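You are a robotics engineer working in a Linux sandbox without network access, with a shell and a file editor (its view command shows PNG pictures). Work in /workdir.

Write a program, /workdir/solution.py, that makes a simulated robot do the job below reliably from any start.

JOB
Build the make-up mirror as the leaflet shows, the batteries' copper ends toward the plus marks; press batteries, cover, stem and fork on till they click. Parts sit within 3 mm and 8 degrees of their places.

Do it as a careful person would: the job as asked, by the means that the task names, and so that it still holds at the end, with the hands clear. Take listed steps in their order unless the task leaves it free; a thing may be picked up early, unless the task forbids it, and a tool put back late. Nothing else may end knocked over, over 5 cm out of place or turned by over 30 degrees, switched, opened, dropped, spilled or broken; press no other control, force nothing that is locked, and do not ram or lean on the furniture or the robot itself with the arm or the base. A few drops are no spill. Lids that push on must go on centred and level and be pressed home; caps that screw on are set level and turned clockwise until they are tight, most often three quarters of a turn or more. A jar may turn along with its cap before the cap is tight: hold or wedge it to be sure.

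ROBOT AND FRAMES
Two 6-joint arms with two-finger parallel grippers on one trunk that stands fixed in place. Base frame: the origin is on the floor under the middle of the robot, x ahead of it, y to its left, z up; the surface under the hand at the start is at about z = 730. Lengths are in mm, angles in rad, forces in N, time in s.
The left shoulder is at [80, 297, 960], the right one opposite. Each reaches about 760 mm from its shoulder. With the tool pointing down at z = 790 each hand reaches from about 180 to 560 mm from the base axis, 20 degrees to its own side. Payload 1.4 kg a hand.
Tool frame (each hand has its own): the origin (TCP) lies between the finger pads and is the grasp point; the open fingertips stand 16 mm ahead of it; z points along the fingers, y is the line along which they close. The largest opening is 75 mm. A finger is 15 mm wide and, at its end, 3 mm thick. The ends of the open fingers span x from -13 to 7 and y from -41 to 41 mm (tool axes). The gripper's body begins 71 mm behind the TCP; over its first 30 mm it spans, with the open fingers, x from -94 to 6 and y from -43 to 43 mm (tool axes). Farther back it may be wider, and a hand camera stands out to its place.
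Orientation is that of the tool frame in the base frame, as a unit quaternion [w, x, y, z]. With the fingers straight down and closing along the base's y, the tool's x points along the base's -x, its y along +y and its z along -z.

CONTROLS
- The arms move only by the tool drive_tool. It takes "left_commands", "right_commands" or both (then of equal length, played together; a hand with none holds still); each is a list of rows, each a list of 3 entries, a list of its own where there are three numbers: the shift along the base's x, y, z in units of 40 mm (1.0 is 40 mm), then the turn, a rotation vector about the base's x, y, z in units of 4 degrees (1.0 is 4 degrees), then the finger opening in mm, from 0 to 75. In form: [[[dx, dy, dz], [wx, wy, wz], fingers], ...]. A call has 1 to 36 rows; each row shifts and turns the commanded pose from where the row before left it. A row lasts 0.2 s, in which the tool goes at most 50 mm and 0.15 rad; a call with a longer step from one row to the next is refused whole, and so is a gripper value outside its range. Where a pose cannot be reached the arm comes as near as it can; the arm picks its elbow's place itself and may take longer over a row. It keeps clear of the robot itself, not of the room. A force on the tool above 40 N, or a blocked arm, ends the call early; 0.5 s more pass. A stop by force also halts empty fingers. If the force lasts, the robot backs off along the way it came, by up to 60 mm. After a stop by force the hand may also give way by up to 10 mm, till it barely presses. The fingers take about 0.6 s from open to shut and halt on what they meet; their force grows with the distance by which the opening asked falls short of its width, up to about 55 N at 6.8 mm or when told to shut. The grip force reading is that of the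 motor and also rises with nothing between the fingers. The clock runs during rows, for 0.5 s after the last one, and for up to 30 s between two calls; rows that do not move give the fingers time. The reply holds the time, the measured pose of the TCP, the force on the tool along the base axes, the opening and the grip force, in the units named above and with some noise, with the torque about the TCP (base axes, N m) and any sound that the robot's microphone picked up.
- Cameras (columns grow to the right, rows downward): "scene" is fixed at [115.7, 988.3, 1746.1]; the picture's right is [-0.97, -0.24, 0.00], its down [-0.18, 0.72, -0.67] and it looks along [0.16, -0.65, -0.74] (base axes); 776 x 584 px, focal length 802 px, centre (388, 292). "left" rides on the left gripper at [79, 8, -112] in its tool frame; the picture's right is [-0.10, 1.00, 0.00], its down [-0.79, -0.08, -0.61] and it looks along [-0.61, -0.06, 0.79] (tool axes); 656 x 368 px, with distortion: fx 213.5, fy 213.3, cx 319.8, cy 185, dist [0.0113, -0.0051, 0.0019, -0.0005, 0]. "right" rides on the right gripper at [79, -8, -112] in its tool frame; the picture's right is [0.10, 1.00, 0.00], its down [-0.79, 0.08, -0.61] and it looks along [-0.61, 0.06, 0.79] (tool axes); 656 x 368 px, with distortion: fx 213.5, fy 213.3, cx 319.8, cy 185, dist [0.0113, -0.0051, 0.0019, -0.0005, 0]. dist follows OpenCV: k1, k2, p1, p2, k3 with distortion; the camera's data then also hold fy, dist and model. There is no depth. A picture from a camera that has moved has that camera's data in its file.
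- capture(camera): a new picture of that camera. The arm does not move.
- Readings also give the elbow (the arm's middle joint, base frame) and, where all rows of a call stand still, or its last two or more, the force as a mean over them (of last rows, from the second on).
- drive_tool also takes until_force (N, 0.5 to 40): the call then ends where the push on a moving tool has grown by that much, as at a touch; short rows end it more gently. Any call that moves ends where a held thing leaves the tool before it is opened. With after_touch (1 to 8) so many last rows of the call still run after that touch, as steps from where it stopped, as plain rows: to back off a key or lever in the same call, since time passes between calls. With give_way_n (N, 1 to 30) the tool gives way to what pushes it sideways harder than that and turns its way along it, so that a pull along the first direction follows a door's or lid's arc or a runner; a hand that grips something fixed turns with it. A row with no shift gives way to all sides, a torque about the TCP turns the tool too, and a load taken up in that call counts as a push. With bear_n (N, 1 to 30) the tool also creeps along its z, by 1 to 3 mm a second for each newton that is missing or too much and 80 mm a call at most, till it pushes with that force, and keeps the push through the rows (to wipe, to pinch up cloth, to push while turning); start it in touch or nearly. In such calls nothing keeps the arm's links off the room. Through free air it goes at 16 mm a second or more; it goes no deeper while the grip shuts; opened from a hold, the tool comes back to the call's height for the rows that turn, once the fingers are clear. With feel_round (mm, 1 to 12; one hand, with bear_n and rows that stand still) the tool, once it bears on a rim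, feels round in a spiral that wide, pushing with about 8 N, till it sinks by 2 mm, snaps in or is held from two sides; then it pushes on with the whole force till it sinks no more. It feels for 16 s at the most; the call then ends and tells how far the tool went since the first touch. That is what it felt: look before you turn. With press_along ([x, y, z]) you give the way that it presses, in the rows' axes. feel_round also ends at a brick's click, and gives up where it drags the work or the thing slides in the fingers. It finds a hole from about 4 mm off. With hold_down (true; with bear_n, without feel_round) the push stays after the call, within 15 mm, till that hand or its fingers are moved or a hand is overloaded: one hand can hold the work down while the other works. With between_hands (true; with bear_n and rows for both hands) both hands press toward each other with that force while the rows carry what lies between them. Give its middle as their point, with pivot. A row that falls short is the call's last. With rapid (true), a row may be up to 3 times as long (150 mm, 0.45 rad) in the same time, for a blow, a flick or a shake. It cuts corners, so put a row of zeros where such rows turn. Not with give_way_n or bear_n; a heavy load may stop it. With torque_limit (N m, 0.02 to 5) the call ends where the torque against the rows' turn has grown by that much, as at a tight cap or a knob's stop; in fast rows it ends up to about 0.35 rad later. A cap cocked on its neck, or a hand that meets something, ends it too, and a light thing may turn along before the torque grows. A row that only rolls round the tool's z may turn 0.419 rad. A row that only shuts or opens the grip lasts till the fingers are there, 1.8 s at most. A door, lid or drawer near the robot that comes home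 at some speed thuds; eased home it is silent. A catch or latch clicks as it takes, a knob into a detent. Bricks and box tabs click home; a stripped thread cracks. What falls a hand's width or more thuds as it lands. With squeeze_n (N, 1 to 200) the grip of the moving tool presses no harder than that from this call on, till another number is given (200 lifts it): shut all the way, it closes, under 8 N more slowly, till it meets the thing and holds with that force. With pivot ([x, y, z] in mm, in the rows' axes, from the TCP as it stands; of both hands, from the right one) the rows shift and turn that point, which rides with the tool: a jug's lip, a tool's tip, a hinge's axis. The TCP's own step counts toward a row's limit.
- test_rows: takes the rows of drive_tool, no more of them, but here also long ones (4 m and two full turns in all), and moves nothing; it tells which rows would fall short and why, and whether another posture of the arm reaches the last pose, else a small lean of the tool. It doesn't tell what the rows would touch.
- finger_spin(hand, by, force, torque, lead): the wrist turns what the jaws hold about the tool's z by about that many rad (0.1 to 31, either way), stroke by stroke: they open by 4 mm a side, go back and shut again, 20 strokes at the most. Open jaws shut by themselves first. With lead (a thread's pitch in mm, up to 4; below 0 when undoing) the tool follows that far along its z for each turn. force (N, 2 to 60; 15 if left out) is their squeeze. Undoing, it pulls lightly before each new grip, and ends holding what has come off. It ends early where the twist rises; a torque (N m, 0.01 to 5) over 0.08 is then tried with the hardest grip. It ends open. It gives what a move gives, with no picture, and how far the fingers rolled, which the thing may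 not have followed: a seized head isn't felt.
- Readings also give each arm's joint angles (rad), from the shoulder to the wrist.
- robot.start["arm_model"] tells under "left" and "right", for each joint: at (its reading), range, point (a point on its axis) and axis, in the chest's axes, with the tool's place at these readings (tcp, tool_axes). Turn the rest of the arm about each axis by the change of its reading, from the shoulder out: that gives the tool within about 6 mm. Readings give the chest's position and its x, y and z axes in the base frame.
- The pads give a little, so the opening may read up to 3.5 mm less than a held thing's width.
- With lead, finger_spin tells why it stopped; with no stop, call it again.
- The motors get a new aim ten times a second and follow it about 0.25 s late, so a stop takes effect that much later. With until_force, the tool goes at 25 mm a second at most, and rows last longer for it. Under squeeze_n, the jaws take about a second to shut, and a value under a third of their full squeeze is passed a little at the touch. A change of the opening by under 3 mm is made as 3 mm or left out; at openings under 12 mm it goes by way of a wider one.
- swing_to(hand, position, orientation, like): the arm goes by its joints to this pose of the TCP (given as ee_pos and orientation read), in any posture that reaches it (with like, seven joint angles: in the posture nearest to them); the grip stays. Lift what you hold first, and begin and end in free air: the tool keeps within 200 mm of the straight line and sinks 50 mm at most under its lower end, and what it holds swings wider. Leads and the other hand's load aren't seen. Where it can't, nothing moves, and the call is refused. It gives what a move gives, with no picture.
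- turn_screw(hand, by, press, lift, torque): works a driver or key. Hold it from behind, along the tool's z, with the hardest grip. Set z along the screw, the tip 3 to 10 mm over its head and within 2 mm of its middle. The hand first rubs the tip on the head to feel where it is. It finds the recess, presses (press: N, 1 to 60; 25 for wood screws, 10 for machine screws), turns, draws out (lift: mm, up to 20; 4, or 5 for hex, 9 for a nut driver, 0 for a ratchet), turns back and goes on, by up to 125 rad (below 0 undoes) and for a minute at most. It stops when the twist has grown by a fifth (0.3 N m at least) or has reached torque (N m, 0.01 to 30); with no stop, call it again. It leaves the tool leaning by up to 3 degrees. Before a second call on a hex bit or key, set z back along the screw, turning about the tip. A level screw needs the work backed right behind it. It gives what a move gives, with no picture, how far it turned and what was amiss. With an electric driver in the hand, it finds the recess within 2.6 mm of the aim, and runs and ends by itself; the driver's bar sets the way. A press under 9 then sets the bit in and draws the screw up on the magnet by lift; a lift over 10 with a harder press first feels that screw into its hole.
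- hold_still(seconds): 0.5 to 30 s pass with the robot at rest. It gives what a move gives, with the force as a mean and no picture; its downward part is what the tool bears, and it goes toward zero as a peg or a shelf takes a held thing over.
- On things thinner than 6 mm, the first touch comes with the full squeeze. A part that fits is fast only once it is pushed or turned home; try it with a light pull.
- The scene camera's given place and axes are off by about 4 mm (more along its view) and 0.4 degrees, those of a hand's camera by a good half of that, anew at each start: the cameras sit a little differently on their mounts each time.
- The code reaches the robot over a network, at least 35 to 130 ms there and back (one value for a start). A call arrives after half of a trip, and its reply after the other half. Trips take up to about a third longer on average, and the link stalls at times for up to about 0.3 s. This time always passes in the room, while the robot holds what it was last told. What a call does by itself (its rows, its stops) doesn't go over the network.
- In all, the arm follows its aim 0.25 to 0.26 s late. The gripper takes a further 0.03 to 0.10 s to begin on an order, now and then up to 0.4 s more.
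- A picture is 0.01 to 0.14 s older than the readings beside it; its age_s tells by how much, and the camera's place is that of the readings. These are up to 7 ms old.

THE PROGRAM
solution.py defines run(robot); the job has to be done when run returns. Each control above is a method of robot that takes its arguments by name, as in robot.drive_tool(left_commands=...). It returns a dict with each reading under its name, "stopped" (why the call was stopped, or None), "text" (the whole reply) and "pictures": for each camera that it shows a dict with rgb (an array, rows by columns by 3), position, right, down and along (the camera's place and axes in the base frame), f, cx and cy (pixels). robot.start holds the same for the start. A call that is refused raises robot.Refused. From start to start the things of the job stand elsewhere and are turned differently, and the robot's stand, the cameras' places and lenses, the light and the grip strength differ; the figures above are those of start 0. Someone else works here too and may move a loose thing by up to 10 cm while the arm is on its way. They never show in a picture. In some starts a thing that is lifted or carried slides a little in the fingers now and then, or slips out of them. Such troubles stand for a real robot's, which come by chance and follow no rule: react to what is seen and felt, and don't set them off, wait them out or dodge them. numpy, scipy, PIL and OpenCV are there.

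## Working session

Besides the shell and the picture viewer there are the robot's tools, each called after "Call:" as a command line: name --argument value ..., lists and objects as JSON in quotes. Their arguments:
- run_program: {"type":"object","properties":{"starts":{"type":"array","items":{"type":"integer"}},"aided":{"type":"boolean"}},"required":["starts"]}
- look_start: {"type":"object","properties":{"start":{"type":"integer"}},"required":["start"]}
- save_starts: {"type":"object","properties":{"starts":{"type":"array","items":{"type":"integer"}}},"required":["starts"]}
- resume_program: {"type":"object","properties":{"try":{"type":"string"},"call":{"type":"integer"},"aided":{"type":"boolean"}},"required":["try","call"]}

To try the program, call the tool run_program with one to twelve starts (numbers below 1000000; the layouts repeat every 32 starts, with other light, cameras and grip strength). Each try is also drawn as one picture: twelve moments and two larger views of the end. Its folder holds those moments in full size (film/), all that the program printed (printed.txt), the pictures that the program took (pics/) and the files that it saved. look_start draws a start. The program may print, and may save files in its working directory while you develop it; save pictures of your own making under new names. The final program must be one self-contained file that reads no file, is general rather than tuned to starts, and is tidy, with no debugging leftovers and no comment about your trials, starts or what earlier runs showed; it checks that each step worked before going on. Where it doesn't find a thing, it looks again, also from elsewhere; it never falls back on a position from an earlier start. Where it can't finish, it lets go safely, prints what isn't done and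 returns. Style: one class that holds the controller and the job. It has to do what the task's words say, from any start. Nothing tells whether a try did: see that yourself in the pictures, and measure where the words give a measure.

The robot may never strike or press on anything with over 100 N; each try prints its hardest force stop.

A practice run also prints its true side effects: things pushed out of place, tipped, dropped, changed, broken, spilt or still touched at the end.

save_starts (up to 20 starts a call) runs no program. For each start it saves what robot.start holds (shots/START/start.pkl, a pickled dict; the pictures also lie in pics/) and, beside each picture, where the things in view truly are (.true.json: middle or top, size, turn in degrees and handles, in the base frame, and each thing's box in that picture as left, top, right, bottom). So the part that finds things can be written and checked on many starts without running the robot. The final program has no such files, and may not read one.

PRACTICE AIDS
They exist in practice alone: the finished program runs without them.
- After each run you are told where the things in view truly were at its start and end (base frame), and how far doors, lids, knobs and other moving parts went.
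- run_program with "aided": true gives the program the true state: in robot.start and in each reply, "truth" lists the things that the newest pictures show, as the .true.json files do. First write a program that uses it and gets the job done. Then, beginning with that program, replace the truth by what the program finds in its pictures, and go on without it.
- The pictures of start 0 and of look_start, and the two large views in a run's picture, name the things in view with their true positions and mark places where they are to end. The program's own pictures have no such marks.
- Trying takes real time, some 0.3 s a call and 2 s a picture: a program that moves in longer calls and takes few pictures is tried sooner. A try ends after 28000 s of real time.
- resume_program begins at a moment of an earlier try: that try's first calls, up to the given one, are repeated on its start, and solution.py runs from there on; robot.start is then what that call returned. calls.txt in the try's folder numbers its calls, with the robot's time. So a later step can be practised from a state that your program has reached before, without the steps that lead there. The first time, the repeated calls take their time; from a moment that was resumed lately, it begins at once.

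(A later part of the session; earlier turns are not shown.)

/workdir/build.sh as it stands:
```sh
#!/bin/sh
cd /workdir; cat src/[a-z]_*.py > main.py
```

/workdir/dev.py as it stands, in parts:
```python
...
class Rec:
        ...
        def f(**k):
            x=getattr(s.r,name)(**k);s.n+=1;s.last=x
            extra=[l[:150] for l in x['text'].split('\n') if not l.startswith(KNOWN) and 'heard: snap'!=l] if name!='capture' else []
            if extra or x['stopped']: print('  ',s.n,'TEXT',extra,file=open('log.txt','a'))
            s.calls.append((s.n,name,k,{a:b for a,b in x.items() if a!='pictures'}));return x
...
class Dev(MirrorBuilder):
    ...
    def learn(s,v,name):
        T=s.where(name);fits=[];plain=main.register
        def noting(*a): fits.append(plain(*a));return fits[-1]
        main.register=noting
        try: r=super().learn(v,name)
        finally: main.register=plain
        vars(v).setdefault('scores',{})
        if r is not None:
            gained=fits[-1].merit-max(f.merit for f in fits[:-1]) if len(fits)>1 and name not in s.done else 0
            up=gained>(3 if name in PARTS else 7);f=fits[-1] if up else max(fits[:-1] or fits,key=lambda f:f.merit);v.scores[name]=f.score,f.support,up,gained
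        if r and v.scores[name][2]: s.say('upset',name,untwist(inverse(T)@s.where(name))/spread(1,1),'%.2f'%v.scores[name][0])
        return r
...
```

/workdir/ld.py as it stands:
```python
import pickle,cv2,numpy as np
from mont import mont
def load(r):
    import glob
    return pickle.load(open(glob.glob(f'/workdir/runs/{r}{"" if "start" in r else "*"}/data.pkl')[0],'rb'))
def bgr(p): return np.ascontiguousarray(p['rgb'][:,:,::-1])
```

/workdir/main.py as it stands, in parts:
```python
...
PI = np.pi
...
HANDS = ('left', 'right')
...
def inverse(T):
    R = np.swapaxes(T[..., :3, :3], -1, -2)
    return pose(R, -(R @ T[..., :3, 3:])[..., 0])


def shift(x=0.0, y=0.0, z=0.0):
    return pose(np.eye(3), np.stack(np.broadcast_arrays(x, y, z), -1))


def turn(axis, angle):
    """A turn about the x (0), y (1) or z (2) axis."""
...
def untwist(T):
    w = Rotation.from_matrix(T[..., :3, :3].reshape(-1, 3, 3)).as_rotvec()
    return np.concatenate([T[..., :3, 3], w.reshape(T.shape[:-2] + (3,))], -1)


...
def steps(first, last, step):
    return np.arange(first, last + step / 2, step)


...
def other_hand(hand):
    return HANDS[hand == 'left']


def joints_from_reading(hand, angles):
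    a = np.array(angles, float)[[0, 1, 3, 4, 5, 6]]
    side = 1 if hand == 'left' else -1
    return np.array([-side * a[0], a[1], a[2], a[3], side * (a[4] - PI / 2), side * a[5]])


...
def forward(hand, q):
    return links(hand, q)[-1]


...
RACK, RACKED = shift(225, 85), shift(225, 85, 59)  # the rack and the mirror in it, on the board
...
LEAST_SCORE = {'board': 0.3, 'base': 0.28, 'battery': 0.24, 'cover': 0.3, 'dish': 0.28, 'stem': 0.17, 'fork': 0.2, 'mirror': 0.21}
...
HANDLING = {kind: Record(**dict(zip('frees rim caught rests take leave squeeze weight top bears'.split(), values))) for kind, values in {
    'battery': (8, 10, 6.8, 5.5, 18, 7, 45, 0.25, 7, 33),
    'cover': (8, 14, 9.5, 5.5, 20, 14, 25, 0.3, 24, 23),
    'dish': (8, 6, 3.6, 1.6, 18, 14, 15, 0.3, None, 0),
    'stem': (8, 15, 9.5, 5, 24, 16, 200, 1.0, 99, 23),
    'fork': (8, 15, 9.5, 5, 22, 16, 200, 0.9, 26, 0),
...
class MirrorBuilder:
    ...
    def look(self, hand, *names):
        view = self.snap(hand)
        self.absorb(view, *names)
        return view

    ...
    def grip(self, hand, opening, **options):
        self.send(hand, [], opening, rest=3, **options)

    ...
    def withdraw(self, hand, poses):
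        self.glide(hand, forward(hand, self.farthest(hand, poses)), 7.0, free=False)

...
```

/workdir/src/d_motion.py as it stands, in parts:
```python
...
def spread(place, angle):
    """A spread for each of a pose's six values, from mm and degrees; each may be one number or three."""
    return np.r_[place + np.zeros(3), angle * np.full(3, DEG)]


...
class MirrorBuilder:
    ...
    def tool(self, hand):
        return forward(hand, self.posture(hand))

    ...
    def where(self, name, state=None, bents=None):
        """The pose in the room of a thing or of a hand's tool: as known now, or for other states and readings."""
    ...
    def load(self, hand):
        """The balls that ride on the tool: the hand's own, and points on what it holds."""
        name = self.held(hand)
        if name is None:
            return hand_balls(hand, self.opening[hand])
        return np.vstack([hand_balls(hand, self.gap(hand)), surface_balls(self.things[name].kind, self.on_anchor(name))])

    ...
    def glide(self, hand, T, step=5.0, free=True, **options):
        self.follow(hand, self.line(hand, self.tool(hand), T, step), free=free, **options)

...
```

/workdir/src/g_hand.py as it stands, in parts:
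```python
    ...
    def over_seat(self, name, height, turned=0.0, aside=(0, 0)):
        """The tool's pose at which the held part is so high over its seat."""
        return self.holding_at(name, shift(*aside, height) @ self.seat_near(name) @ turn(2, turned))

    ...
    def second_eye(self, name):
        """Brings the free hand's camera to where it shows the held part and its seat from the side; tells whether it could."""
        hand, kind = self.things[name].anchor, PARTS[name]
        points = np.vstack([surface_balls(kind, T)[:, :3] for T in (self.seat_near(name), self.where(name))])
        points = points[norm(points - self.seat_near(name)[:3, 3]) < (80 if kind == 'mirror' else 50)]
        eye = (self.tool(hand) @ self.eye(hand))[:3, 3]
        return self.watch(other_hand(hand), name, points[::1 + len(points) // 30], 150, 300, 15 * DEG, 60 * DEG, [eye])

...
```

```bash
cd /workdir && export OMP_NUM_THREADS=1 OPENBLAS_NUM_THREADS=1 && cat > t106.py <<'EOF'
"""mirror takes: grip readings and how far it slid"""
from dv import *
import sys
for run in sorted(sum([glob.glob('runs/%s*'%r) for r in sys.argv[1:]],[])):
    try: d=load(run[5:])
    except Exception: continue
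    calls={c[0]:c for c in d['calls']};prev=None
    for x in d['views']:
        if 'after' not in x or 'mirror' not in x['names'] or 'mirror' not in x['before'][2]: continue
        h=x['before'][2]['mirror'].anchor
        if h in HANDS and prev is not None:
            t0=[t for t in prev['truth'] if t['name'].endswith('mirror')];t1=[t for t in x['truth'] if t['name'].endswith('mirror')]
            cs=[calls[n] for n in range(prev['call']+1,x['call'])];k=[i for i,c in enumerate(cs) if 'squeeze_n' in c[2]][0]
            lift=cs[-1][3][h+'_ee_pos'][2]-cs[-2][3][h+'_ee_pos'][2]
            T=forward(h,joints_from_reading(h,cs[k][3][h+'_joint angles']));M=prev['after']['mirror'][1];R=(inverse(M)@T)
            print(run[5:],'slid %4.1f'%(lift-(t1[0]['centre'][2]-t0[0]['centre'][2])),'y',R[:3,1].round(2),*['%s:%.1f/%.0f'%(c[2].get('squeeze_n',''),c[3][h+'_finger_gap'],c[3][h+'_finger_force']) for c in cs[k:]+[calls[x['call']+1]] if h+'_finger_gap' in c[3]]);break
        prev=x
EOF
python t106.py 05 06 07
```

```text
050_start128 slid  0.9 y [ 0.    1.   -0.01] 14:13.9/10 50:13.6/55 :13.6/55 50:13.6/55
050_start212 slid  7.4 y [0.02 1.   0.09] 14:15.2/12 :14.1/13 50:13.7/50
050_start216 slid  3.7 y [ 0.11  0.99 -0.04] 14:15.2/12 :14.1/14 50:13.7/47
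050_start218 slid  2.2 y [ 0.03 -1.   -0.05] 14:13.8/11 50:13.8/46 :13.8/46 50:13.8/46
051_start129 slid  2.0 y [0.04 1.   0.02] 14:14.0/11 50:13.5/54 :13.5/53 50:13.5/54
051_start130 slid  2.5 y [ 0.01 -1.   -0.06] 14:14.0/10 50:13.6/50 :13.6/50 50:13.6/50
051_start131 slid  0.8 y [-0.01 -1.    0.07] 14:13.8/10 50:13.4/53 :13.4/52 50:13.4/53
051_start132 slid  2.1 y [ 0.07 -0.99 -0.09] 14:13.9/10 50:13.7/46 :13.7/45 50:13.7/45
052_start133 slid  1.4 y [0.05 1.   0.03] 14:14.4/14 50:13.8/42 :13.7/41 50:13.7/41
052_start134 slid  2.5 y [0.03 0.99 0.12] 14:14.2/12 50:13.8/48 :13.8/48 50:13.8/48
052_start135 slid  1.9 y [-0.03  1.    0.01] 14:13.9/11 50:13.7/53 :13.7/53 50:13.7/54
052_start136 slid  1.4 y [ 0.02 -1.    0.01] 14:13.9/8 50:13.6/50 :13.6/49 50:13.6/49
053_start137 slid  1.5 y [ 0.08  1.   -0.05] 14:13.9/9 50:13.7/51 :13.7/50 50:13.7/51
053_start138 slid  1.0 y [ 0.03 -1.    0.  ] 14:13.9/10 50:13.7/54 :13.7/55 50:13.7/54
053_start139 slid  1.5 y [ 0.02 -1.   -0.05] 14:13.9/11 50:13.7/46 :13.7/46 50:13.7/46
053_start141 slid  1.4 y [-0.   -1.    0.03] 14:13.9/11 50:13.6/52 :13.6/52 50:13.6/53
054_start142 slid  1.7 y [-0.05 -1.    0.01] 14:13.9/10 50:13.6/50 :13.6/50 50:13.6/50
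054_start143 slid  2.0 y [ 0.02 -1.   -0.04] 14:14.0/16 50:13.7/46 :13.7/46 50:13.7/46
054_start144 slid  1.6 y [0.03 1.   0.08] 14:14.2/11 50:13.7/49 :13.7/50 50:13.7/50
054_start145 slid  1.9 y [0.01 1.   0.06] 14:13.9/15 50:13.7/53 :13.7/54 50:13.7/53
055_start146 slid  2.0 y [0.01 0.99 0.11] 14:14.5/13 50:13.9/45 :13.6/45 50:13.6/45
055_start147 slid  0.5 y [ 0.02 -1.    0.  ] 14:13.9/11 50:13.6/45 :13.6/44 50:13.6/44
055_start149 slid  1.3 y [0.08 0.99 0.07] 14:14.3/12 50:13.7/42 :13.7/42 50:13.7/42
055_start150 slid  1.9 y [ 0.01 -1.   -0.04] 14:13.8/16 50:13.5/55 :13.5/55 50:13.5/55
056_start151 slid  1.0 y [ 0.02 -1.   -0.02] 14:14.0/11 50:13.8/45 :13.8/45 50:13.8/45
056_start152 slid  3.5 y [ 0.11  0.99 -0.04] 14:15.2/11 :13.9/16 50:13.9/47
056_start153 slid  3.5 y [-0.07 -0.99 -0.13] 14:14.3/12 50:13.9/49 :13.6/48 50:13.6/48
056_start154 slid  0.9 y [ 0.03 -1.   -0.05] 14:13.9/11 50:13.7/47 :13.7/46 50:13.7/46
056_start155 slid  1.5 y [ 0.01 -1.   -0.01] 14:13.9/17 50:13.8/45 :13.8/45 50:13.8/44
056_start156 slid  1.9 y [ 0.01 -1.    0.01] 14:14.0/10 50:13.7/49 :13.7/49 50:13.7/50
056_start157 slid  1.3 y [-0.02  1.    0.  ] 14:13.9/11 50:13.6/54 :13.6/55 50:13.6/54
056_start158 slid  2.3 y [ 0.02 -1.   -0.02] 14:14.4/12 50:13.9/43 :13.7/42 50:13.7/42
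057_start160 slid  2.0 y [ 0.01  1.   -0.01] 14:13.8/10 50:13.5/54 :13.5/54 50:13.5/54
057_start161 slid  2.5 y [0.03 1.   0.02] 14:13.9/11 50:13.6/54 :13.6/54 50:13.6/54
057_start162 slid  2.2 y [ 0.01 -1.   -0.06] 14:14.0/15 50:13.7/50 :13.7/50 50:13.7/50
057_start164 slid  1.7 y [ 0.06 -0.99 -0.1 ] 14:13.9/17 50:13.7/46 :13.7/46 50:13.7/46
057_start165 slid  3.5 y [0.07 1.   0.04] 14:15.1/11 :13.9/16 50:13.7/47
057_start166 slid  1.9 y [-0.    1.    0.04] 14:14.0/10 50:13.7/52 :13.7/51 50:13.7/51
057_start167 slid  4.1 y [0.03 1.   0.09] 14:15.5/12 :14.1/15 50:13.7/54
057_start168 slid  1.6 y [ 0.02 -1.    0.  ] 14:13.9/10 50:13.8/50 :13.8/50 50:13.8/50
057_start169 slid  1.0 y [ 0.08  1.   -0.05] 14:13.8/9 50:13.8/50 :13.8/50 50:13.8/50
058_start171 slid  1.8 y [ 0.02 -1.   -0.04] 14:13.9/12 50:13.7/46 :13.7/46 50:13.7/46
058_start172 slid  2.9 y [0.03 1.   0.08] 14:13.8/9 50:13.5/54 :13.5/54 50:13.5/54
058_start173 slid  1.1 y [-0.   -1.    0.03] 14:13.9/11 50:13.6/52 :13.6/52 50:13.6/52
058_start174 slid  1.5 y [-0.04 -1.    0.02] 14:13.9/10 50:13.6/50 :13.6/50 50:13.6/50
058_start175 slid  2.0 y [ 0.02 -1.   -0.03] 14:14.0/18 50:13.6/57 :13.6/57 50:13.6/57
058_start176 slid  1.3 y [0.04 1.   0.07] 14:14.4/12 50:13.7/51 :13.7/50 50:13.7/51
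058_start177 slid  2.4 y [0.01 1.   0.06] 14:14.0/10 50:13.7/54 :13.7/54 50:13.7/54
058_start178 slid  1.9 y [0.01 0.99 0.12] 14:14.4/12 50:13.8/46 :13.8/47 50:13.8/46
059_start175 slid  1.3 y [ 0.02 -1.   -0.03] 14:14.0/16 50:13.6/46 :13.6/46 50:13.6/46
060_start176 slid  2.0 y [0.04 1.   0.07] 14:14.4/14 50:13.9/51 :13.7/50 50:13.7/50
061_start179 slid  1.7 y [ 0.02 -1.    0.  ] 14:13.9/11 50:13.6/45 :13.6/44 50:13.6/45
061_start181 slid  1.3 y [0.08 0.99 0.06] 14:14.5/13 50:13.8/42 :13.7/41 50:13.7/41
061_start182 slid  2.4 y [ 0.01 -1.   -0.05] 14:14.0/10 50:13.6/54 :13.6/54 50:13.6/54
061_start183 slid  1.7 y [ 0.02 -1.   -0.03] 14:13.9/11 50:13.7/45 :13.7/45 50:13.7/45
061_start184 slid  1.2 y [ 0.08  1.   -0.04] 14:14.4/13 50:13.8/45 :13.7/45 50:13.7/44
061_start185 slid  3.8 y [-0.07 -0.99 -0.13] 14:14.3/11 50:13.9/47 :13.7/46 50:13.7/47
061_start207 slid  2.2 y [ 0.02 -1.   -0.03] 14:14.1/17 50:13.7/45 :13.7/46 50:13.7/45
061_start208 slid  0.7 y [0.04 1.   0.07] 14:14.4/12 50:13.9/49 :13.7/48 50:13.7/49
062_start186 slid  1.9 y [ 0.02 -1.   -0.04] 14:13.9/10 50:13.6/46 :13.6/46 50:13.6/46
062_start188 slid 19.5 y [ 0.   -1.    0.01] 14:13.9/9 50:13.6/49 :13.6/50 50:13.6/50
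062_start189 slid  1.5 y [-0.02  1.   -0.  ] 14:14.0/10 50:13.6/55 :13.6/55 50:13.6/55
062_start190 slid  1.7 y [ 0.01 -1.   -0.03] 14:14.0/12 50:13.6/47 :13.6/47 50:13.6/47
062_start191 slid  2.7 y [ 0.    1.   -0.04] 14:13.8/11 50:13.8/44 :13.8/45 50:13.8/45
062_start192 slid  0.5 y [ 0.01  1.   -0.01] 14:13.9/16 50:13.7/55 :13.7/54 50:13.7/55
062_start193 slid  2.0 y [0.04 1.   0.02] 14:14.0/9 50:13.6/54 :13.6/54 50:13.6/54
063_start194 slid  1.9 y [ 0.01 -1.   -0.06] 14:13.8/10 50:13.8/50 :13.8/50 50:13.8/50
063_start195 slid  1.5 y [-0.01 -1.    0.05] 14:13.9/10 50:13.6/52 :13.6/52 50:13.6/52
063_start196 slid  1.4 y [ 0.06 -0.99 -0.1 ] 14:14.0/11 50:13.8/45 :13.8/45 50:13.8/45
063_start197 slid  1.6 y [0.05 1.   0.03] 14:14.5/14 50:13.8/45 :13.8/44 50:13.8/43
063_start198 slid  2.3 y [-0.   -1.   -0.03] 14:14.1/10 50:13.8/51 :13.8/51 50:13.8/51
063_start199 slid  1.1 y [-0.03  1.    0.  ] 14:13.9/10 50:13.6/54 :13.6/53 50:13.6/54
063_start200 slid  1.5 y [ 0.02 -1.   -0.  ] 14:13.9/10 50:13.7/50 :13.7/49 50:13.7/50
063_start201 slid  2.0 y [-0.07 -1.    0.05] 14:13.9/10 50:13.7/50 :13.7/50 50:13.7/50
066_start198 slid  2.6 y [0.03 0.99 0.12] 14:14.4/12 50:13.8/49 :13.8/48 50:13.8/49
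069_start202 slid  1.5 y [ 0.04 -1.    0.  ] 14:14.0/11 50:13.5/53 :13.5/53 50:13.5/54
069_start203 slid  1.5 y [ 0.02 -1.   -0.04] 14:14.0/10 50:13.6/47 :13.6/47 50:13.6/46
069_start205 slid  1.1 y [ 0.   -1.    0.02] 14:13.9/10 50:13.8/52 :13.8/52 50:13.8/52
069_start206 slid  1.6 y [-0.04 -1.    0.01] 14:13.9/14 50:13.9/50 :13.9/49 50:13.9/49
069_start230 slid  3.1 y [0.04 0.99 0.12] 14:14.4/12 50:13.9/49 :13.7/48 50:13.7/48
069_start248 slid  3.5 y [ 0.08  1.   -0.04] 14:14.8/12 :13.9/17 50:13.7/48
069_start250 slid  1.8 y [ 0.03 -1.   -0.05] 14:13.9/11 50:13.7/46 :13.7/46 50:13.7/47
070_start244 slid  0.4 y [0.02 0.99 0.12] 14:15.2/11 :14.0/10 50:13.7/49
071_start209 slid  2.7 y [0.01 1.   0.06] 14:14.0/16 50:13.5/55 :13.5/54 50:13.5/54
071_start211 slid  1.5 y [ 0.03 -1.    0.01] 14:14.0/16 50:13.8/45 :13.8/45 50:13.8/44
071_start213 slid  1.3 y [0.08 1.   0.06] 14:14.5/13 50:13.9/40 :13.7/40 50:13.7/39
071_start214 slid  2.2 y [ 0.01 -1.   -0.04] 14:13.9/10 50:13.7/54 :13.7/54 50:13.7/54
071_start215 slid  1.3 y [ 0.02 -1.   -0.03] 14:14.0/11 50:13.6/45 :13.6/45 50:13.6/45
071_start217 slid  3.5 y [-0.04 -1.   -0.05] 14:14.0/10 50:13.7/50 :13.7/50 50:13.7/50
071_start219 slid 31.4 y [ 0.01 -1.   -0.01] 14:14.0/11 50:13.8/45 :13.5/43 50:13.5/43
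071_start276 slid  3.8 y [0.05 0.99 0.1 ] 14:17.7/9 :13.8/15 50:13.8/50
```

```bash
cd /workdir && export OMP_NUM_THREADS=1 OPENBLAS_NUM_THREADS=1 && ./ed <<'EOF'
@@ src/e_look.py
<<<<
        if anchor in HANDS and fit.score < 2 * LEAST_SCORE[kind]:
====
        if anchor in HANDS and name in TALL and fit.score < 2 * LEAST_SCORE[kind]:
>>>>
<<<<
            fit, upset = (wider, moved) if wider.merit > fit.merit + 4 else (fit, upset)
====
            fit, upset = (wider, moved) if wider.merit > fit.merit + 2 else (fit, upset)
>>>>
@@ src/d_motion.py
<<<<
# How far a part may slide in the fingers, in the tool's axes, and how far a thing may be shoved and still be followed.
====
# How far a part may slide in the fingers and a tall one slip without falling, in the tool's axes;
# and how far a thing may be shoved and still be followed.
>>>>
@@ src/b_shapes.py
<<<<
DOWN = turn(0, PI)
====
TALL = ('stem', 'fork', 'mirror')
DOWN = turn(0, PI)
>>>>
@@ src/g_hand.py
<<<<
name in ('stem', 'fork', 'mirror') or
====
name in TALL or
>>>>
<<<<
        if (self.where('mirror') - self.where('board') @ RACKED)[2, 3] < 14:
====
        lifted = (self.where('mirror') - self.where('board') @ RACKED)[2, 3]
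        if lifted < 14:
>>>>
<<<<
        self.grip(hand, 0, squeeze_n=HANDLING['mirror'].squeeze)

====
        self.grip(hand, 0, squeeze_n=HANDLING['mirror'].squeeze)
        if lifted < 28:
            self.withdraw(hand, shift(z=steps(0, 40 - lifted, 4)) @ self.tool(hand))

>>>>
EOF
grep -n "def steps" -A3 main.py
python - <<'EOF'
import re
s=open('/workdir/dev.py').read()
old=s[s.index("            gained=fits[-1]"):s.index("        if r and v.scores[name][2]")]
new="""            f=max(fits,key=lambda f:f.merit);d=untwist(inverse(T)@s.where(name))/spread(1,1);up=f is not fits[0] and f.merit>fits[0].merit+3 and np.abs(d).max()>2.5;v.scores[name]=f.score,f.support,up,f.merit-fits[0].merit
"""
open('/workdir/dev.py','w').write(s.replace(old,new))
EOF
echo "071_start219/ck_224.pkl" > resume.txt; cp s_job.py solution.py; ls runs/062_start188/ck_2*
```

```text
80:def steps(first, last, step):
81-    return np.arange(first, last + step / 2, step)
82-
83-
runs/062_start188/ck_207.pkl
runs/062_start188/ck_216.pkl
runs/062_start188/ck_229.pkl
runs/062_start188/ck_240.pkl
runs/062_start188/ck_252.pkl
runs/062_start188/ck_286.pkl
runs/062_start188/ck_291.pkl
```

Call:
resume_program --try "071_start219" --call 224 --aided true

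```text
start 219: the program ran to its end; ended at 566 s after 39 calls; force stops 0; side effects: none; picture: runs/072_start219/film.png
truly, at the start (base frame, mm): earring dish middle [194.0, -254.0, 749.0], turned 62.0 degrees; round mirror middle [441.0, -227.0, 799.0], turned -92.0 degrees; battery middle [235.0, 94.0, 747.0], turned 136.0 degrees; battery middle [249.0, 41.0, 747.0], turned 19.0 degrees; battery cover middle [214.0, 193.0, 749.0], turned -96.0 degrees; mirror stem middle [393.0, -211.0, 754.0], turned 171.0 degrees; mirror fork middle [544.0, 267.0, 747.0], turned 87.0 degrees; mirror base middle [386.0, 0.0, 758.0], turned -92.0 degrees; blue work board middle [366.0, 1.0, 766.0], turned -92.0 degrees; make-up mirror leaflet middle [704.0, -80.0, 863.0], turned -108.0 degrees
truly, at the end (base frame, mm): earring dish middle [384.0, -63.0, 774.0], turned -156.0 degrees; round mirror middle [386.0, 1.0, 934.0], turned -92.0 degrees; battery cover middle [389.0, 64.0, 774.0], turned -93.0 degrees; mirror stem middle [386.0, 0.0, 812.0], turned -93.0 degrees; mirror fork middle [386.0, 0.0, 896.0], turned 87.0 degrees
+mirr dish  real 313 cpu 8
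```

```bash
cd /workdir && export OMP_NUM_THREADS=1 OPENBLAS_NUM_THREADS=1; cat runs/072_start219/log.txt; python t73.py mirror old 072; python t106.py 072; python t73.py mirror new 071_start219 062_start188 | cut -c1-400
```

```text
  224 plan mirror r w14 tilt 24 24 cost 0.8 seat
  236 upset mirror [  9.5   0.4 -25.5  -0.6 -26.5  -0.4] 0.34
  239 upset mirror [ 7.2 -0.6 -3.6 -1.  -2.5 -0.2] 0.30
  243 upset mirror [-1.  -0.2 -2.4 -0.5  9.9 -0.3] 0.34
  249 peck True t3(0.0 0.6 24.8) (-0.3 1.3 9.8) (-0.6 1.2 1.5)
  257 mirror DONE [-0.2 -0.   0.5 -0.1 -0.2  0. ] t=539
  262 dish DONE [-0.4  1.1  0.6  0.1  0.  -0.6] t=558
072_start219 234o35(3 33|-1) 236o34!(-6 7|22) 239o30!(-2 3|-8) 241o35(0 4|-8) 243S34!(3 2|1)
072_start219 slid 31.4 y [ 0.01 -1.   -0.02] 14:14.0/11 50:13.8/45 :13.5/43 50:13.5/43
062_start188 250o0(0 2|8) 252o0(-0 2|10) 255o0(0 2|14) 257o0(0 3|13) 259S0(2 0|0) 267o0(1 3|-0) 269S0(1 1|0) 275o0(3 2|1) 276S0(2 1|0)
071_start219 234o0(-4 5|19) 236o0(-4 5|19) 239o0(-4 5|18) 241o0(-4 6|19) 244S0(2 1|-0) 252o0(5 1|-0) 254S0(2 0|-0) 262o0(3 1|-0) 263S0(3 1|-0) 271o0(3 1|-0) 272S0(2 1|0) 280o0(3 1|0) 282S0(3 1|0) 290o0(3 1|0) 291S0(2 1|0) 299o0(2 1|0) 300S0(2 1|0) 311o0(2 2|1) 313o0(3 2|0) 316S0(2 1|-0) 324o0(-1 3|0) 326S0(2 1|-1) 334o0(3 1|-2) 335S0(1 1|0) 343o0(0 0|-1) 344S0(0 0|-1) 352o0(1 1|-1) 354S0(1 0|-0) 3
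```

```bash
cd /workdir && export OMP_NUM_THREADS=1 OPENBLAS_NUM_THREADS=1 && for v in "(12, 0.3, 16), (1, 4, 1)" "(6, 0.3, 18), (1, 4, 1)" "(8, 0.3, 20), (1, 2, 1)"; do sed -i "s/^SLIDE, SLIP = .*/SLIDE, SLIP = spread((4, 0.3, 4), (1, 10, 1)), spread($v)/" src/d_motion.py; ./build.sh; echo "$v"; python t73.py mirror new 072_start219 062_start188 061_start208 063_start199 071_start214| cut -c1-200;  python t73.py mirror new 071_start219 | cut -c1-160; done
```

```text
(12, 0.3, 16), (1, 4, 1)
061_start208 230o0(-6 4|0) 232o0(-6 5|0) 234o0(-7 6|0) 236o0(-6 7|0) 238S0(-5 0|0)
062_start188 250o0(2 19|0) 252o0(2 20|-0) 255o0(2 15|-1) 257o0(1 3|2) 259S0(2 0|0) 267o0(4 1|-1) 269S0(2 1|0) 275o0(4 2|1) 276S0(3 1|0)
063_start199 265o0(1 7|-1) 267o0(1 8|-1) 270o0(0 10|-1) 272o0(-1 9|-2) 274S0(0 0|0)
071_start214 304o0(-5 1|0) 306o0(-5 1|1) 309o0(-3 3|-1) 311o0(-4 3|0) 313S0(-3 -1|-0)
072_start219 234o0(1 24|-2) 236o0(-0 10|1) 239o0(-0 3|-1) 241o0(2 4|2) 243S0(3 2|1)
071_start219 234o0(3 29|-2) 236o0(-0 10|0) 239o0(-1 4|-0) 241o0(-2 5|1) 244S0(2 -0|-0) 252o0(5 1|0) 254S0(2 0|-0) 262o0(1 4|0) 263S0(3 1|-0) 271o0(3 1|-0) 272S0
(6, 0.3, 18), (1, 4, 1)
061_start208 230o0(-6 4|0) 232o0(-6 5|0) 234o0(-7 6|0) 236o0(-6 7|0) 238S0(-5 0|0)
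062_start188 250o0(2 19|0) 252o0(2 20|-0) 255o0(2 14|-1) 257o0(1 15|0) 259S0(2 0|0) 267o0(4 1|-1) 269S0(2 0|0) 275o0(3 1|0) 276S0(3 1|-0)
063_start199 265o0(1 7|-1) 267o0(1 8|-1) 270o0(0 10|-1) 272o0(-1 9|-2) 274S0(0 0|0)
071_start214 304o0(-5 1|0) 306o0(-5 1|1) 309o0(-3 3|-1) 311o0(-4 3|0) 313S0(-3 -1|-0)
072_start219 234o0(1 24|-2) 236o0(-0 10|1) 239o0(-0 3|-1) 241o0(2 4|2) 243S0(3 2|1)
071_start219 234o0(3 29|-2) 236o0(1 22|-0) 239o0(1 22|-1) 241o0(1 23|-0) 244S0(3 0|-0) 252o0(2 4|0) 254S0(2 0|-0) 262o0(3 1|-0) 263S0(3 1|-0) 271o0(3 1|-0) 272S
(8, 0.3, 20), (1, 2, 1)
061_start208 230o0(-6 4|0) 232o0(-6 5|0) 234o0(-7 6|0) 236o0(-6 7|0) 238S0(-5 0|0)
062_start188 250o0(2 19|0) 252o0(2 20|-0) 255o0(2 21|-3) 257o0(2 21|1) 259S0(2 0|0) 267o0(3 0|-1) 269S0(2 0|0) 275o0(2 3|1) 276S0(3 1|0)
063_start199 265o0(1 7|-1) 267o0(1 8|-1) 270o0(0 10|-1) 272o0(-1 9|-2) 274S0(0 0|0)
071_start214 304o0(-5 1|0) 306o0(-5 1|1) 309o0(-4 5|-2) 311o0(-4 5|-1) 313S0(-4 -1|0)
072_start219 234o0(1 24|-2) 236o0(1 10|-0) 239o0(-0 3|-1) 241o0(2 3|2) 243S0(3 2|1)
071_start219 234o0(3 29|-2) 236o0(0 10|-0) 239o0(-1 4|-0) 241o0(-2 5|1) 244S0(2 -0|0) 252o0(5 1|0) 254S0(2 0|-0) 262o0(1 4|0) 263S0(3 1|-0) 271o0(3 1|-0) 272S0(
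```

```bash
cd /workdir && export OMP_NUM_THREADS=1 OPENBLAS_NUM_THREADS=1 && sed -i "s/^SLIDE, SLIP = .*/SLIDE, SLIP = spread((4, 0.3, 4), (1, 10, 1)), spread((12, 0.3, 16), (1, 5, 1))/" src/d_motion.py && ./ed <<'EOF'
@@ src/g_hand.py
<<<<
        lifted = (self.where('mirror') - self.where('board') @ RACKED)[2, 3]
        if lifted < 14:
====
        if (self.where('mirror') - self.where('board') @ RACKED)[2, 3] < 14:
>>>>
<<<<
        if lifted < 28:
            self.withdraw(hand, shift(z=steps(0, 40 - lifted, 4)) @ self.tool(hand))
====
        self.withdraw(hand, shift(z=steps(0, 15, 5)) @ self.tool(hand))
>>>>
<<<<
        """Checks that the mirror has come out of its rack. Fingers that took it aslant grip it firmly only then."""
====
        """Checks that the mirror comes out of its rack and lifts it clear. Fingers that took it aslant grip it firmly only then."""
>>>>
<<<<
            if attempt == 0:
                self.glide(hand, self.over_seat(name, how.rim + HOVER))
====
            if attempt == 0:
                watched = name == 'mirror' and self.second_eye(name)  # the hand's own camera has the mirror edge on
                if watched:
                    views.append(self.look(other_hand(hand), *support, name))
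                self.glide(hand, self.over_seat(name, how.rim + HOVER))
>>>>
EOF
```

```text
(no output)
```

Call:
run_program --starts '[220,221,222,223,224,225,308,262]' --aided true

```text
start 220: the program ran to its end; ended at 776 s after 378 calls; force stops 0; side effects: none; picture: runs/073_start220/film.png
truly, at the start (base frame, mm): earring dish middle [332.0, -274.0, 752.0], turned -122.0 degrees; round mirror middle [527.0, -179.0, 799.0], turned -90.0 degrees; battery middle [578.0, 119.0, 747.0], turned 84.0 degrees; battery middle [359.0, 252.0, 747.0], turned -117.0 degrees; battery cover middle [273.0, 72.0, 748.0], turned 180.0 degrees; mirror stem middle [404.0, -149.0, 754.0], turned -138.0 degrees; mirror fork middle [503.0, 363.0, 749.0], turned -124.0 degrees; mirror base middle [460.0, 45.0, 758.0], turned -90.0 degrees; blue work board middle [440.0, 45.0, 766.0], turned -90.0 degrees
truly, at the end (base frame, mm): earring dish middle [461.0, -18.0, 774.0], turned 144.0 degrees; round mirror middle [461.0, 45.0, 934.0], turned -91.0 degrees; battery cover middle [460.0, 110.0, 774.0], turned -90.0 degrees; mirror stem middle [461.0, 46.0, 812.0], turned -179.0 degrees; mirror fork middle [461.0, 46.0, 896.0], turned -90.0 degrees
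+Pfirs +Pseco -+Pcove -------[201 dish does not go into its seat]+dish +Pstem ~+Pfork ++mirr dish  real 2565 cpu 64

start 221: the program ran to its end; ended at 525 s after 264 calls; force stops 0; side effects: none; picture: runs/073_start221/film.png
truly, at the start (base frame, mm): earring dish middle [338.0, -347.0, 752.0], turned -102.0 degrees; round mirror middle [488.0, -230.0, 799.0], turned -83.0 degrees; battery middle [578.0, -25.0, 737.0], turned -133.0 degrees; battery middle [347.0, 125.0, 747.0], turned -80.0 degrees; battery cover middle [293.0, 286.0, 752.0], turned -65.0 degrees; mirror stem middle [376.0, -188.0, 754.0], turned 125.0 degrees; mirror fork middle [459.0, 177.0, 751.0], turned 124.0 degrees; mirror base middle [397.0, -14.0, 758.0], turned -83.0 degrees; blue work board middle [377.0, -16.0, 766.0], turned -83.0 degrees; make-up mirror leaflet middle [729.0, 4.0, 863.0], turned -82.0 degrees
truly, at the end (base frame, mm): earring dish middle [405.0, -77.0, 774.0], turned 12.0 degrees; round mirror middle [397.0, -14.0, 934.0], turned -84.0 degrees; battery cover middle [389.0, 50.0, 774.0], turned -83.0 degrees; mirror stem middle [397.0, -14.0, 812.0], turned -173.0 degrees; mirror fork middle [397.0, -14.0, 896.0], turned 97.0 degrees
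+Pfirs [62 second battery is not where it was]+Pseco +Pcove +dish +Pstem [179 fork slipped out of the fingers]+Pfork +mirr dish  real 1433 cpu 61

start 222: the program ran to its end; ended at 566 s after 267 calls; force stops 0; side effects: none; picture: runs/073_start222/film.png
truly, at the start (base frame, mm): earring dish middle [302.0, -249.0, 752.0], turned -97.0 degrees; round mirror middle [469.0, -178.0, 799.0], turned -91.0 degrees; battery middle [251.0, 71.0, 747.0], turned 135.0 degrees; battery middle [525.0, 348.0, 747.0], turned -78.0 degrees; battery cover middle [563.0, 65.0, 748.0], turned 27.0 degrees; mirror stem middle [360.0, -182.0, 754.0], turned 4.0 degrees; mirror fork middle [264.0, 180.0, 750.0], turned -42.0 degrees; mirror base middle [409.0, 48.0, 758.0], turned -91.0 degrees; blue work board middle [389.0, 49.0, 766.0], turned -91.0 degrees
truly, at the end (base frame, mm): earring dish middle [407.0, -16.0, 774.0], turned -165.0 degrees; round mirror middle [408.0, 48.0, 934.0], turned -92.0 degrees; battery cover middle [410.0, 112.0, 774.0], turned -91.0 degrees; mirror stem middle [409.0, 48.0, 812.0], turned -93.0 degrees; mirror fork middle [409.0, 48.0, 896.0], turned 88.0 degrees
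+Pfirs +Pseco -+Pcove [121 dish is not where it was]+dish +Pstem +Pfork -+mirr dish  real 1670 cpu 56

start 223: the program ran to its end; ended at 589 s after 279 calls; force stops 0; side effects: none; picture: runs/073_start223/film.png
truly, at the start (base frame, mm): earring dish middle [345.0, -177.0, 752.0], turned -114.0 degrees; round mirror middle [534.0, -92.0, 799.0], turned -83.0 degrees; battery middle [204.0, 367.0, 737.0], turned 137.0 degrees; battery middle [237.0, 292.0, 737.0], turned -97.0 degrees; battery cover middle [267.0, 154.0, 751.0], turned -145.0 degrees; mirror stem middle [400.0, -50.0, 754.0], turned 172.0 degrees; mirror fork middle [486.0, 383.0, 751.0], turned 92.0 degrees; mirror base middle [444.0, 124.0, 758.0], turned -83.0 degrees; blue work board middle [424.0, 122.0, 766.0], turned -83.0 degrees
truly, at the end (base frame, mm): earring dish middle [452.0, 62.0, 774.0], turned 98.0 degrees; round mirror middle [445.0, 125.0, 934.0], turned -81.0 degrees; battery cover middle [437.0, 188.0, 774.0], turned 96.0 degrees; mirror stem middle [445.0, 125.0, 812.0], turned 97.0 degrees; mirror fork middle [445.0, 125.0, 896.0], turned 99.0 degrees
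+Pfirs +Pseco +Pcove +dish +Pstem ~--+Pfork +mirr dish  real 1703 cpu 52

start 224: the program ran to its end; ended at 563 s after 261 calls; force stops 0; side effects: none; picture: runs/073_start224/film.png
truly, at the start (base frame, mm): earring dish middle [373.0, -172.0, 752.0], turned 54.0 degrees; round mirror middle [502.0, -108.0, 799.0], turned -86.0 degrees; battery middle [230.0, 201.0, 737.0], turned -80.0 degrees; battery middle [381.0, 280.0, 747.0], turned 146.0 degrees; battery cover middle [557.0, 287.0, 749.0], turned 114.0 degrees; mirror stem middle [275.0, -112.0, 750.0], turned 122.0 degrees; mirror fork middle [483.0, 424.0, 749.0], turned 74.0 degrees; mirror base middle [422.0, 112.0, 758.0], turned -86.0 degrees; blue work board middle [402.0, 111.0, 766.0], turned -86.0 degrees
truly, at the end (base frame, mm): earring dish middle [427.0, 48.0, 774.0], turned 48.0 degrees; round mirror middle [422.0, 111.0, 934.0], turned -85.0 degrees; battery cover middle [418.0, 175.0, 774.0], turned 94.0 degrees; mirror stem middle [422.0, 111.0, 812.0], turned 96.0 degrees; mirror fork middle [422.0, 111.0, 896.0], turned 95.0 degrees
+Pfirs +Pseco [86 cover is not where it was]+Pcove +dish ~+Pstem +Pfork +mirr dish  real 1532 cpu 54

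start 225: the program ran to its end; ended at 542 s after 244 calls; force stops 0; side effects: none; picture: runs/073_start225/film.png
truly, at the start (base frame, mm): earring dish middle [423.0, -381.0, 746.0], turned -29.0 degrees; round mirror middle [540.0, -239.0, 799.0], turned -84.0 degrees; battery middle [436.0, 231.0, 747.0], turned 6.0 degrees; battery middle [436.0, 136.0, 747.0], turned 44.0 degrees; battery cover middle [274.0, 255.0, 752.0], turned 9.0 degrees; mirror stem middle [376.0, -216.0, 754.0], turned 0.0 degrees; mirror fork middle [506.0, 305.0, 749.0], turned 82.0 degrees; mirror base middle [450.0, -22.0, 758.0], turned -84.0 degrees; blue work board middle [430.0, -24.0, 766.0], turned -84.0 degrees
truly, at the end (base frame, mm): earring dish middle [458.0, -85.0, 774.0], turned 95.0 degrees; round mirror middle [451.0, -23.0, 934.0], turned -83.0 degrees; battery cover middle [443.0, 42.0, 774.0], turned -84.0 degrees; mirror stem middle [450.0, -22.0, 812.0], turned 96.0 degrees; mirror fork middle [450.0, -22.0, 896.0], turned 97.0 degrees
+Pfirs +Pseco +Pcove +dish +Pstem +Pfork +mirr dish  real 1503 cpu 45

start 308: the program ran to its end; ended at 691 s after 330 calls; force stops 0; side effects: none; picture: runs/073_start308/film.png
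truly, at the start (base frame, mm): earring dish middle [418.0, -321.0, 749.0], turned 60.0 degrees; round mirror middle [656.0, -228.0, 799.0], turned -86.0 degrees; battery middle [371.0, 247.0, 742.0], turned 32.0 degrees; battery middle [704.0, 161.0, 744.0], turned -166.0 degrees; battery cover middle [389.0, 69.0, 750.0], turned 164.0 degrees; mirror stem middle [687.0, -48.0, 754.0], turned 32.0 degrees; mirror fork middle [534.0, 236.0, 751.0], turned -51.0 degrees; blue work board middle [556.0, -9.0, 766.0], turned -86.0 degrees; mirror base middle [576.0, -8.0, 758.0], turned -86.0 degrees
truly, at the end (base frame, mm): earring dish middle [540.0, -84.0, 774.0], turned -46.0 degrees; round mirror middle [541.0, -21.0, 934.0], turned -92.0 degrees; battery cover middle [543.0, 43.0, 774.0], turned -92.0 degrees; mirror stem middle [541.0, -21.0, 812.0], turned -92.0 degrees; mirror fork middle [541.0, -21.0, 896.0], turned 88.0 degrees
+Pfirs ~+Pseco +Pcove +dish ~+Pstem +Pfork D+mirr dish  real 1966 cpu 72

start 262: the program ran to its end; ended at 613 s after 286 calls; force stops 0; side effects: none; picture: runs/073_start262/film.png
truly, at the start (base frame, mm): earring dish middle [408.0, -414.0, 747.0], turned 115.0 degrees; round mirror middle [565.0, -306.0, 799.0], turned -96.0 degrees; battery middle [665.0, -24.0, 744.0], turned -180.0 degrees; battery middle [548.0, 116.0, 747.0], turned -52.0 degrees; battery cover middle [372.0, 151.0, 751.0], turned 32.0 degrees; mirror stem middle [372.0, -104.0, 754.0], turned 35.0 degrees; mirror fork middle [538.0, 182.0, 751.0], turned 55.0 degrees; mirror base middle [523.0, -75.0, 758.0], turned -96.0 degrees; blue work board middle [503.0, -73.0, 766.0], turned -96.0 degrees
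truly, at the end (base frame, mm): earring dish middle [518.0, -139.0, 774.0], turned -151.0 degrees; round mirror middle [523.0, -76.0, 934.0], turned -95.0 degrees; battery cover middle [529.0, -12.0, 774.0], turned 84.0 degrees; mirror stem middle [523.0, -76.0, 812.0], turned -95.0 degrees; mirror fork middle [523.0, -76.0, 896.0], turned 85.0 degrees
~+Pfirs ~+Pseco +Pcove +dish +Pstem +Pfork +mirr dish  real 1730 cpu 68
```

```bash
cd /workdir && export OMP_NUM_THREADS=1 OPENBLAS_NUM_THREADS=1; sed -n '9,60p' runs/073_start220/log.txt | cut -c1-200; python t73.py dish old 073_start220; python t73.py mirror old 073
```

```text
  90 plan cover l w55 tilt 12 24 cost 0.6 seat
  110 peck False t2(-0.3 0.7 21.1) (1.6 2.4 16.9) j(3.0 2.4 16.8)
  117 peck True t1(-1.7 -0.8 18.2) (0.1 -0.6 6.9) (0.3 0.0 1.5)
  122 press True 4 20N[ 0.9  0.3 -2.2]
  124 cover DONE  t=245
  124 plan dish r w57 tilt 0 0 cost 0.3 seat
  135 upset dish [-2.3  0.8  2.4  1.6  4.9 -0.4] 0.63
  143 peck False t1(-0.7 -0.5 11.4) (-0.3 -0.9 5.0) j(0.1 -1.5 4.8) j(1.1 -0.1 5.2)
  153 peck False t2(0.6 0.7 9.9) (-0.2 0.6 4.8) j(0.8 0.8 4.8) j(-0.1 0.8 4.7)
  160 peck False t0(1.4 0.3 12.1) (0.9 -0.8 5.5) j(0.3 -0.5 5.7) j(0.4 -0.5 5.7)
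  169 peck False t2(0.8 1.1 11.3) (0.4 1.1 7.0) j(0.9 0.5 7.0) j(1.2 1.7 6.9)
  178 peck False t1(-0.4 -0.6 12.8) (0.5 -2.7 5.4) j(-0.1 -2.5 5.6) j(-0.3 -3.6 5.5)
  185 peck False t0(0.5 -0.0 10.5) (-1.2 0.8 6.9) j(-0.3 1.9 6.7) j(-0.1 0.7 6.8)
  193 peck False t1(-0.5 0.8 11.3) (-1.4 1.5 6.1) j(-0.9 1.5 6.1) j(-0.7 1.6 6.3)
  196 upset dish [-1.1 -2.8  0.9 -0.3  0.7 -0.1] 0.60
  201 TROUBLE the dish does not go into its seat
  201 plan dish r w57 tilt 0 0 cost 0.3 seat
  218 peck True t2(-0.6 0.9 10.6) (-1.5 -1.4 2.1) (-0.8 -0.8 1.2)
  225 dish DONE [-0.1  0.4  0.6  0.   0.   0.2] t=434
  225 plan stem r w18 tilt 26 70 cost 3.9 seat
  245 peck True t2(-0.2 0.1 22.9) (-0.6 -0.6 8.0) (-0.2 0.6 2.1)
  250 press True 4 22N[ 0.   1.1 -1.1]
  252 stem DONE  t=497
  252 plan fork l w10 tilt 46 50 cost 4.7 spot
  262 plan fork l w10 tilt False 49 cost 3.5 spot
  270 plan fork l w10 tilt 10 10 cost 1.2 seat
  280 upset fork [-0.5  1.1 -5.7  1.6  0.4 -0.2] 0.57
  288 peck True t0(-0.3 0.1 20.6) (0.5 -0.7 13.7) j(-1.5 0.7 3.8) (-1.0 1.0 2.0)
  304 press True 5 22N[-0.2 -0.  -2.3]
  306 fork DONE  t=612
  306 plan mirror r w14 tilt 36 36 cost 2.3 seat
  326 upset mirror [-4.   0.1 -7.   1.3  2.2  1.5] 0.26
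  328 upset mirror [  4.8  -1.  -17.8  -1.   -0.7  -1.1] 0.41
  335 peck True t3(0.4 -0.7 26.9) (-0.8 -0.5 8.5) (-0.8 -0.7 1.9)
  338 plan mirror l w14 tilt 23 24 cost 1.6 seat
  362 peck True t1(0.1 -0.4 30.0) (0.7 -0.5 11.1) (0.2 0.6 -0.3)
  371 mirror DONE [ 0.5  0.2  0.2  0.1  0.3 -0.5] t=746
  377 dish DONE [-0.1  0.4  0.5  0.1  0.1  0.2] t=768
073_start220 133o59(1 1|1) 135o63!(2 0|-2) 137o66(2 0|-1) 144o67(3 1|-1) 146S53(2 1|-1) 154o63(2 2|-1) 155S45(3 1|-1) 161o64(3 1|-1) 162S48(2 1|0) 170o59(3 2|-1) 172S49(4 1|-1) 179o65(2 0|-1) 180S51(2 -0|-2) 186o63(3 1|-0) 187S51(3 1|-0) 196o60!(2 1|0) 209o65(2 1|1) 211o68(3 2|-1) 213o67(4 2|-1)
073_start220 317o35(3 29|1) 320o33(3 28|2) 324o29(1 28|-1) 326S26!(5 21|0) 328o41!(0 3|-1) 329S40(5 2|0) 348o35(4 4|0) 351o33(4 4|-0) 353o34(4 3|-0) 355S38(4 1|-0) 357o32(4 1|-0) 358S36(4 0|-0)
073_start221 236o63(-0 3|0) 239o66(-1 4|2) 241o34(-0 3|-3) 243S40!(0 1|-0) 245o42(-0 4|-2) 246S43(1 1|-0)
073_start222 228o49(-3 2|0) 231o50(-4 3|1) 233o44(-3 3|-0) 235S47(-0 1|-1) 237o44(-2 2|-0) 238S48(-0 2|-1) 245o44(-3 3|0) 247S52(-1 1|-0)
073_start223 249o43(-1 1|1) 252o43(0 2|-0) 255o41(1 2|-0) 258S37(-0 1|-0) 260o37(-0 1|-0) 261S40(-1 1|-1)
073_start224 234o46(-0 2|0) 237o44(-1 2|-0) 239o45!(-0 2|-0) 241S41(-2 0|-0) 243o48(-1 1|1) 244S37(-2 -0|0)
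073_start225 214o60(-3 4|1) 217o62(-3 3|1) 220o31(-2 3|-2) 222S43(-2 1|-0) 224o40(-3 1|-0) 225S47(-3 1|-0)
073_start262 258o55(-1 2|1) 261o53(-1 3|1) 265o26(-1 2|-0) 267S42(-1 1|0) 269o26(-1 1|0) 270S43(-1 1|0)
073_start308 302o70!(0 6|1) 305o68(1 5|1) 308o62(-2 7|1) 310S38!(1 1|0) 312o59!(0 3|1) 313S42(1 0|-1)
```

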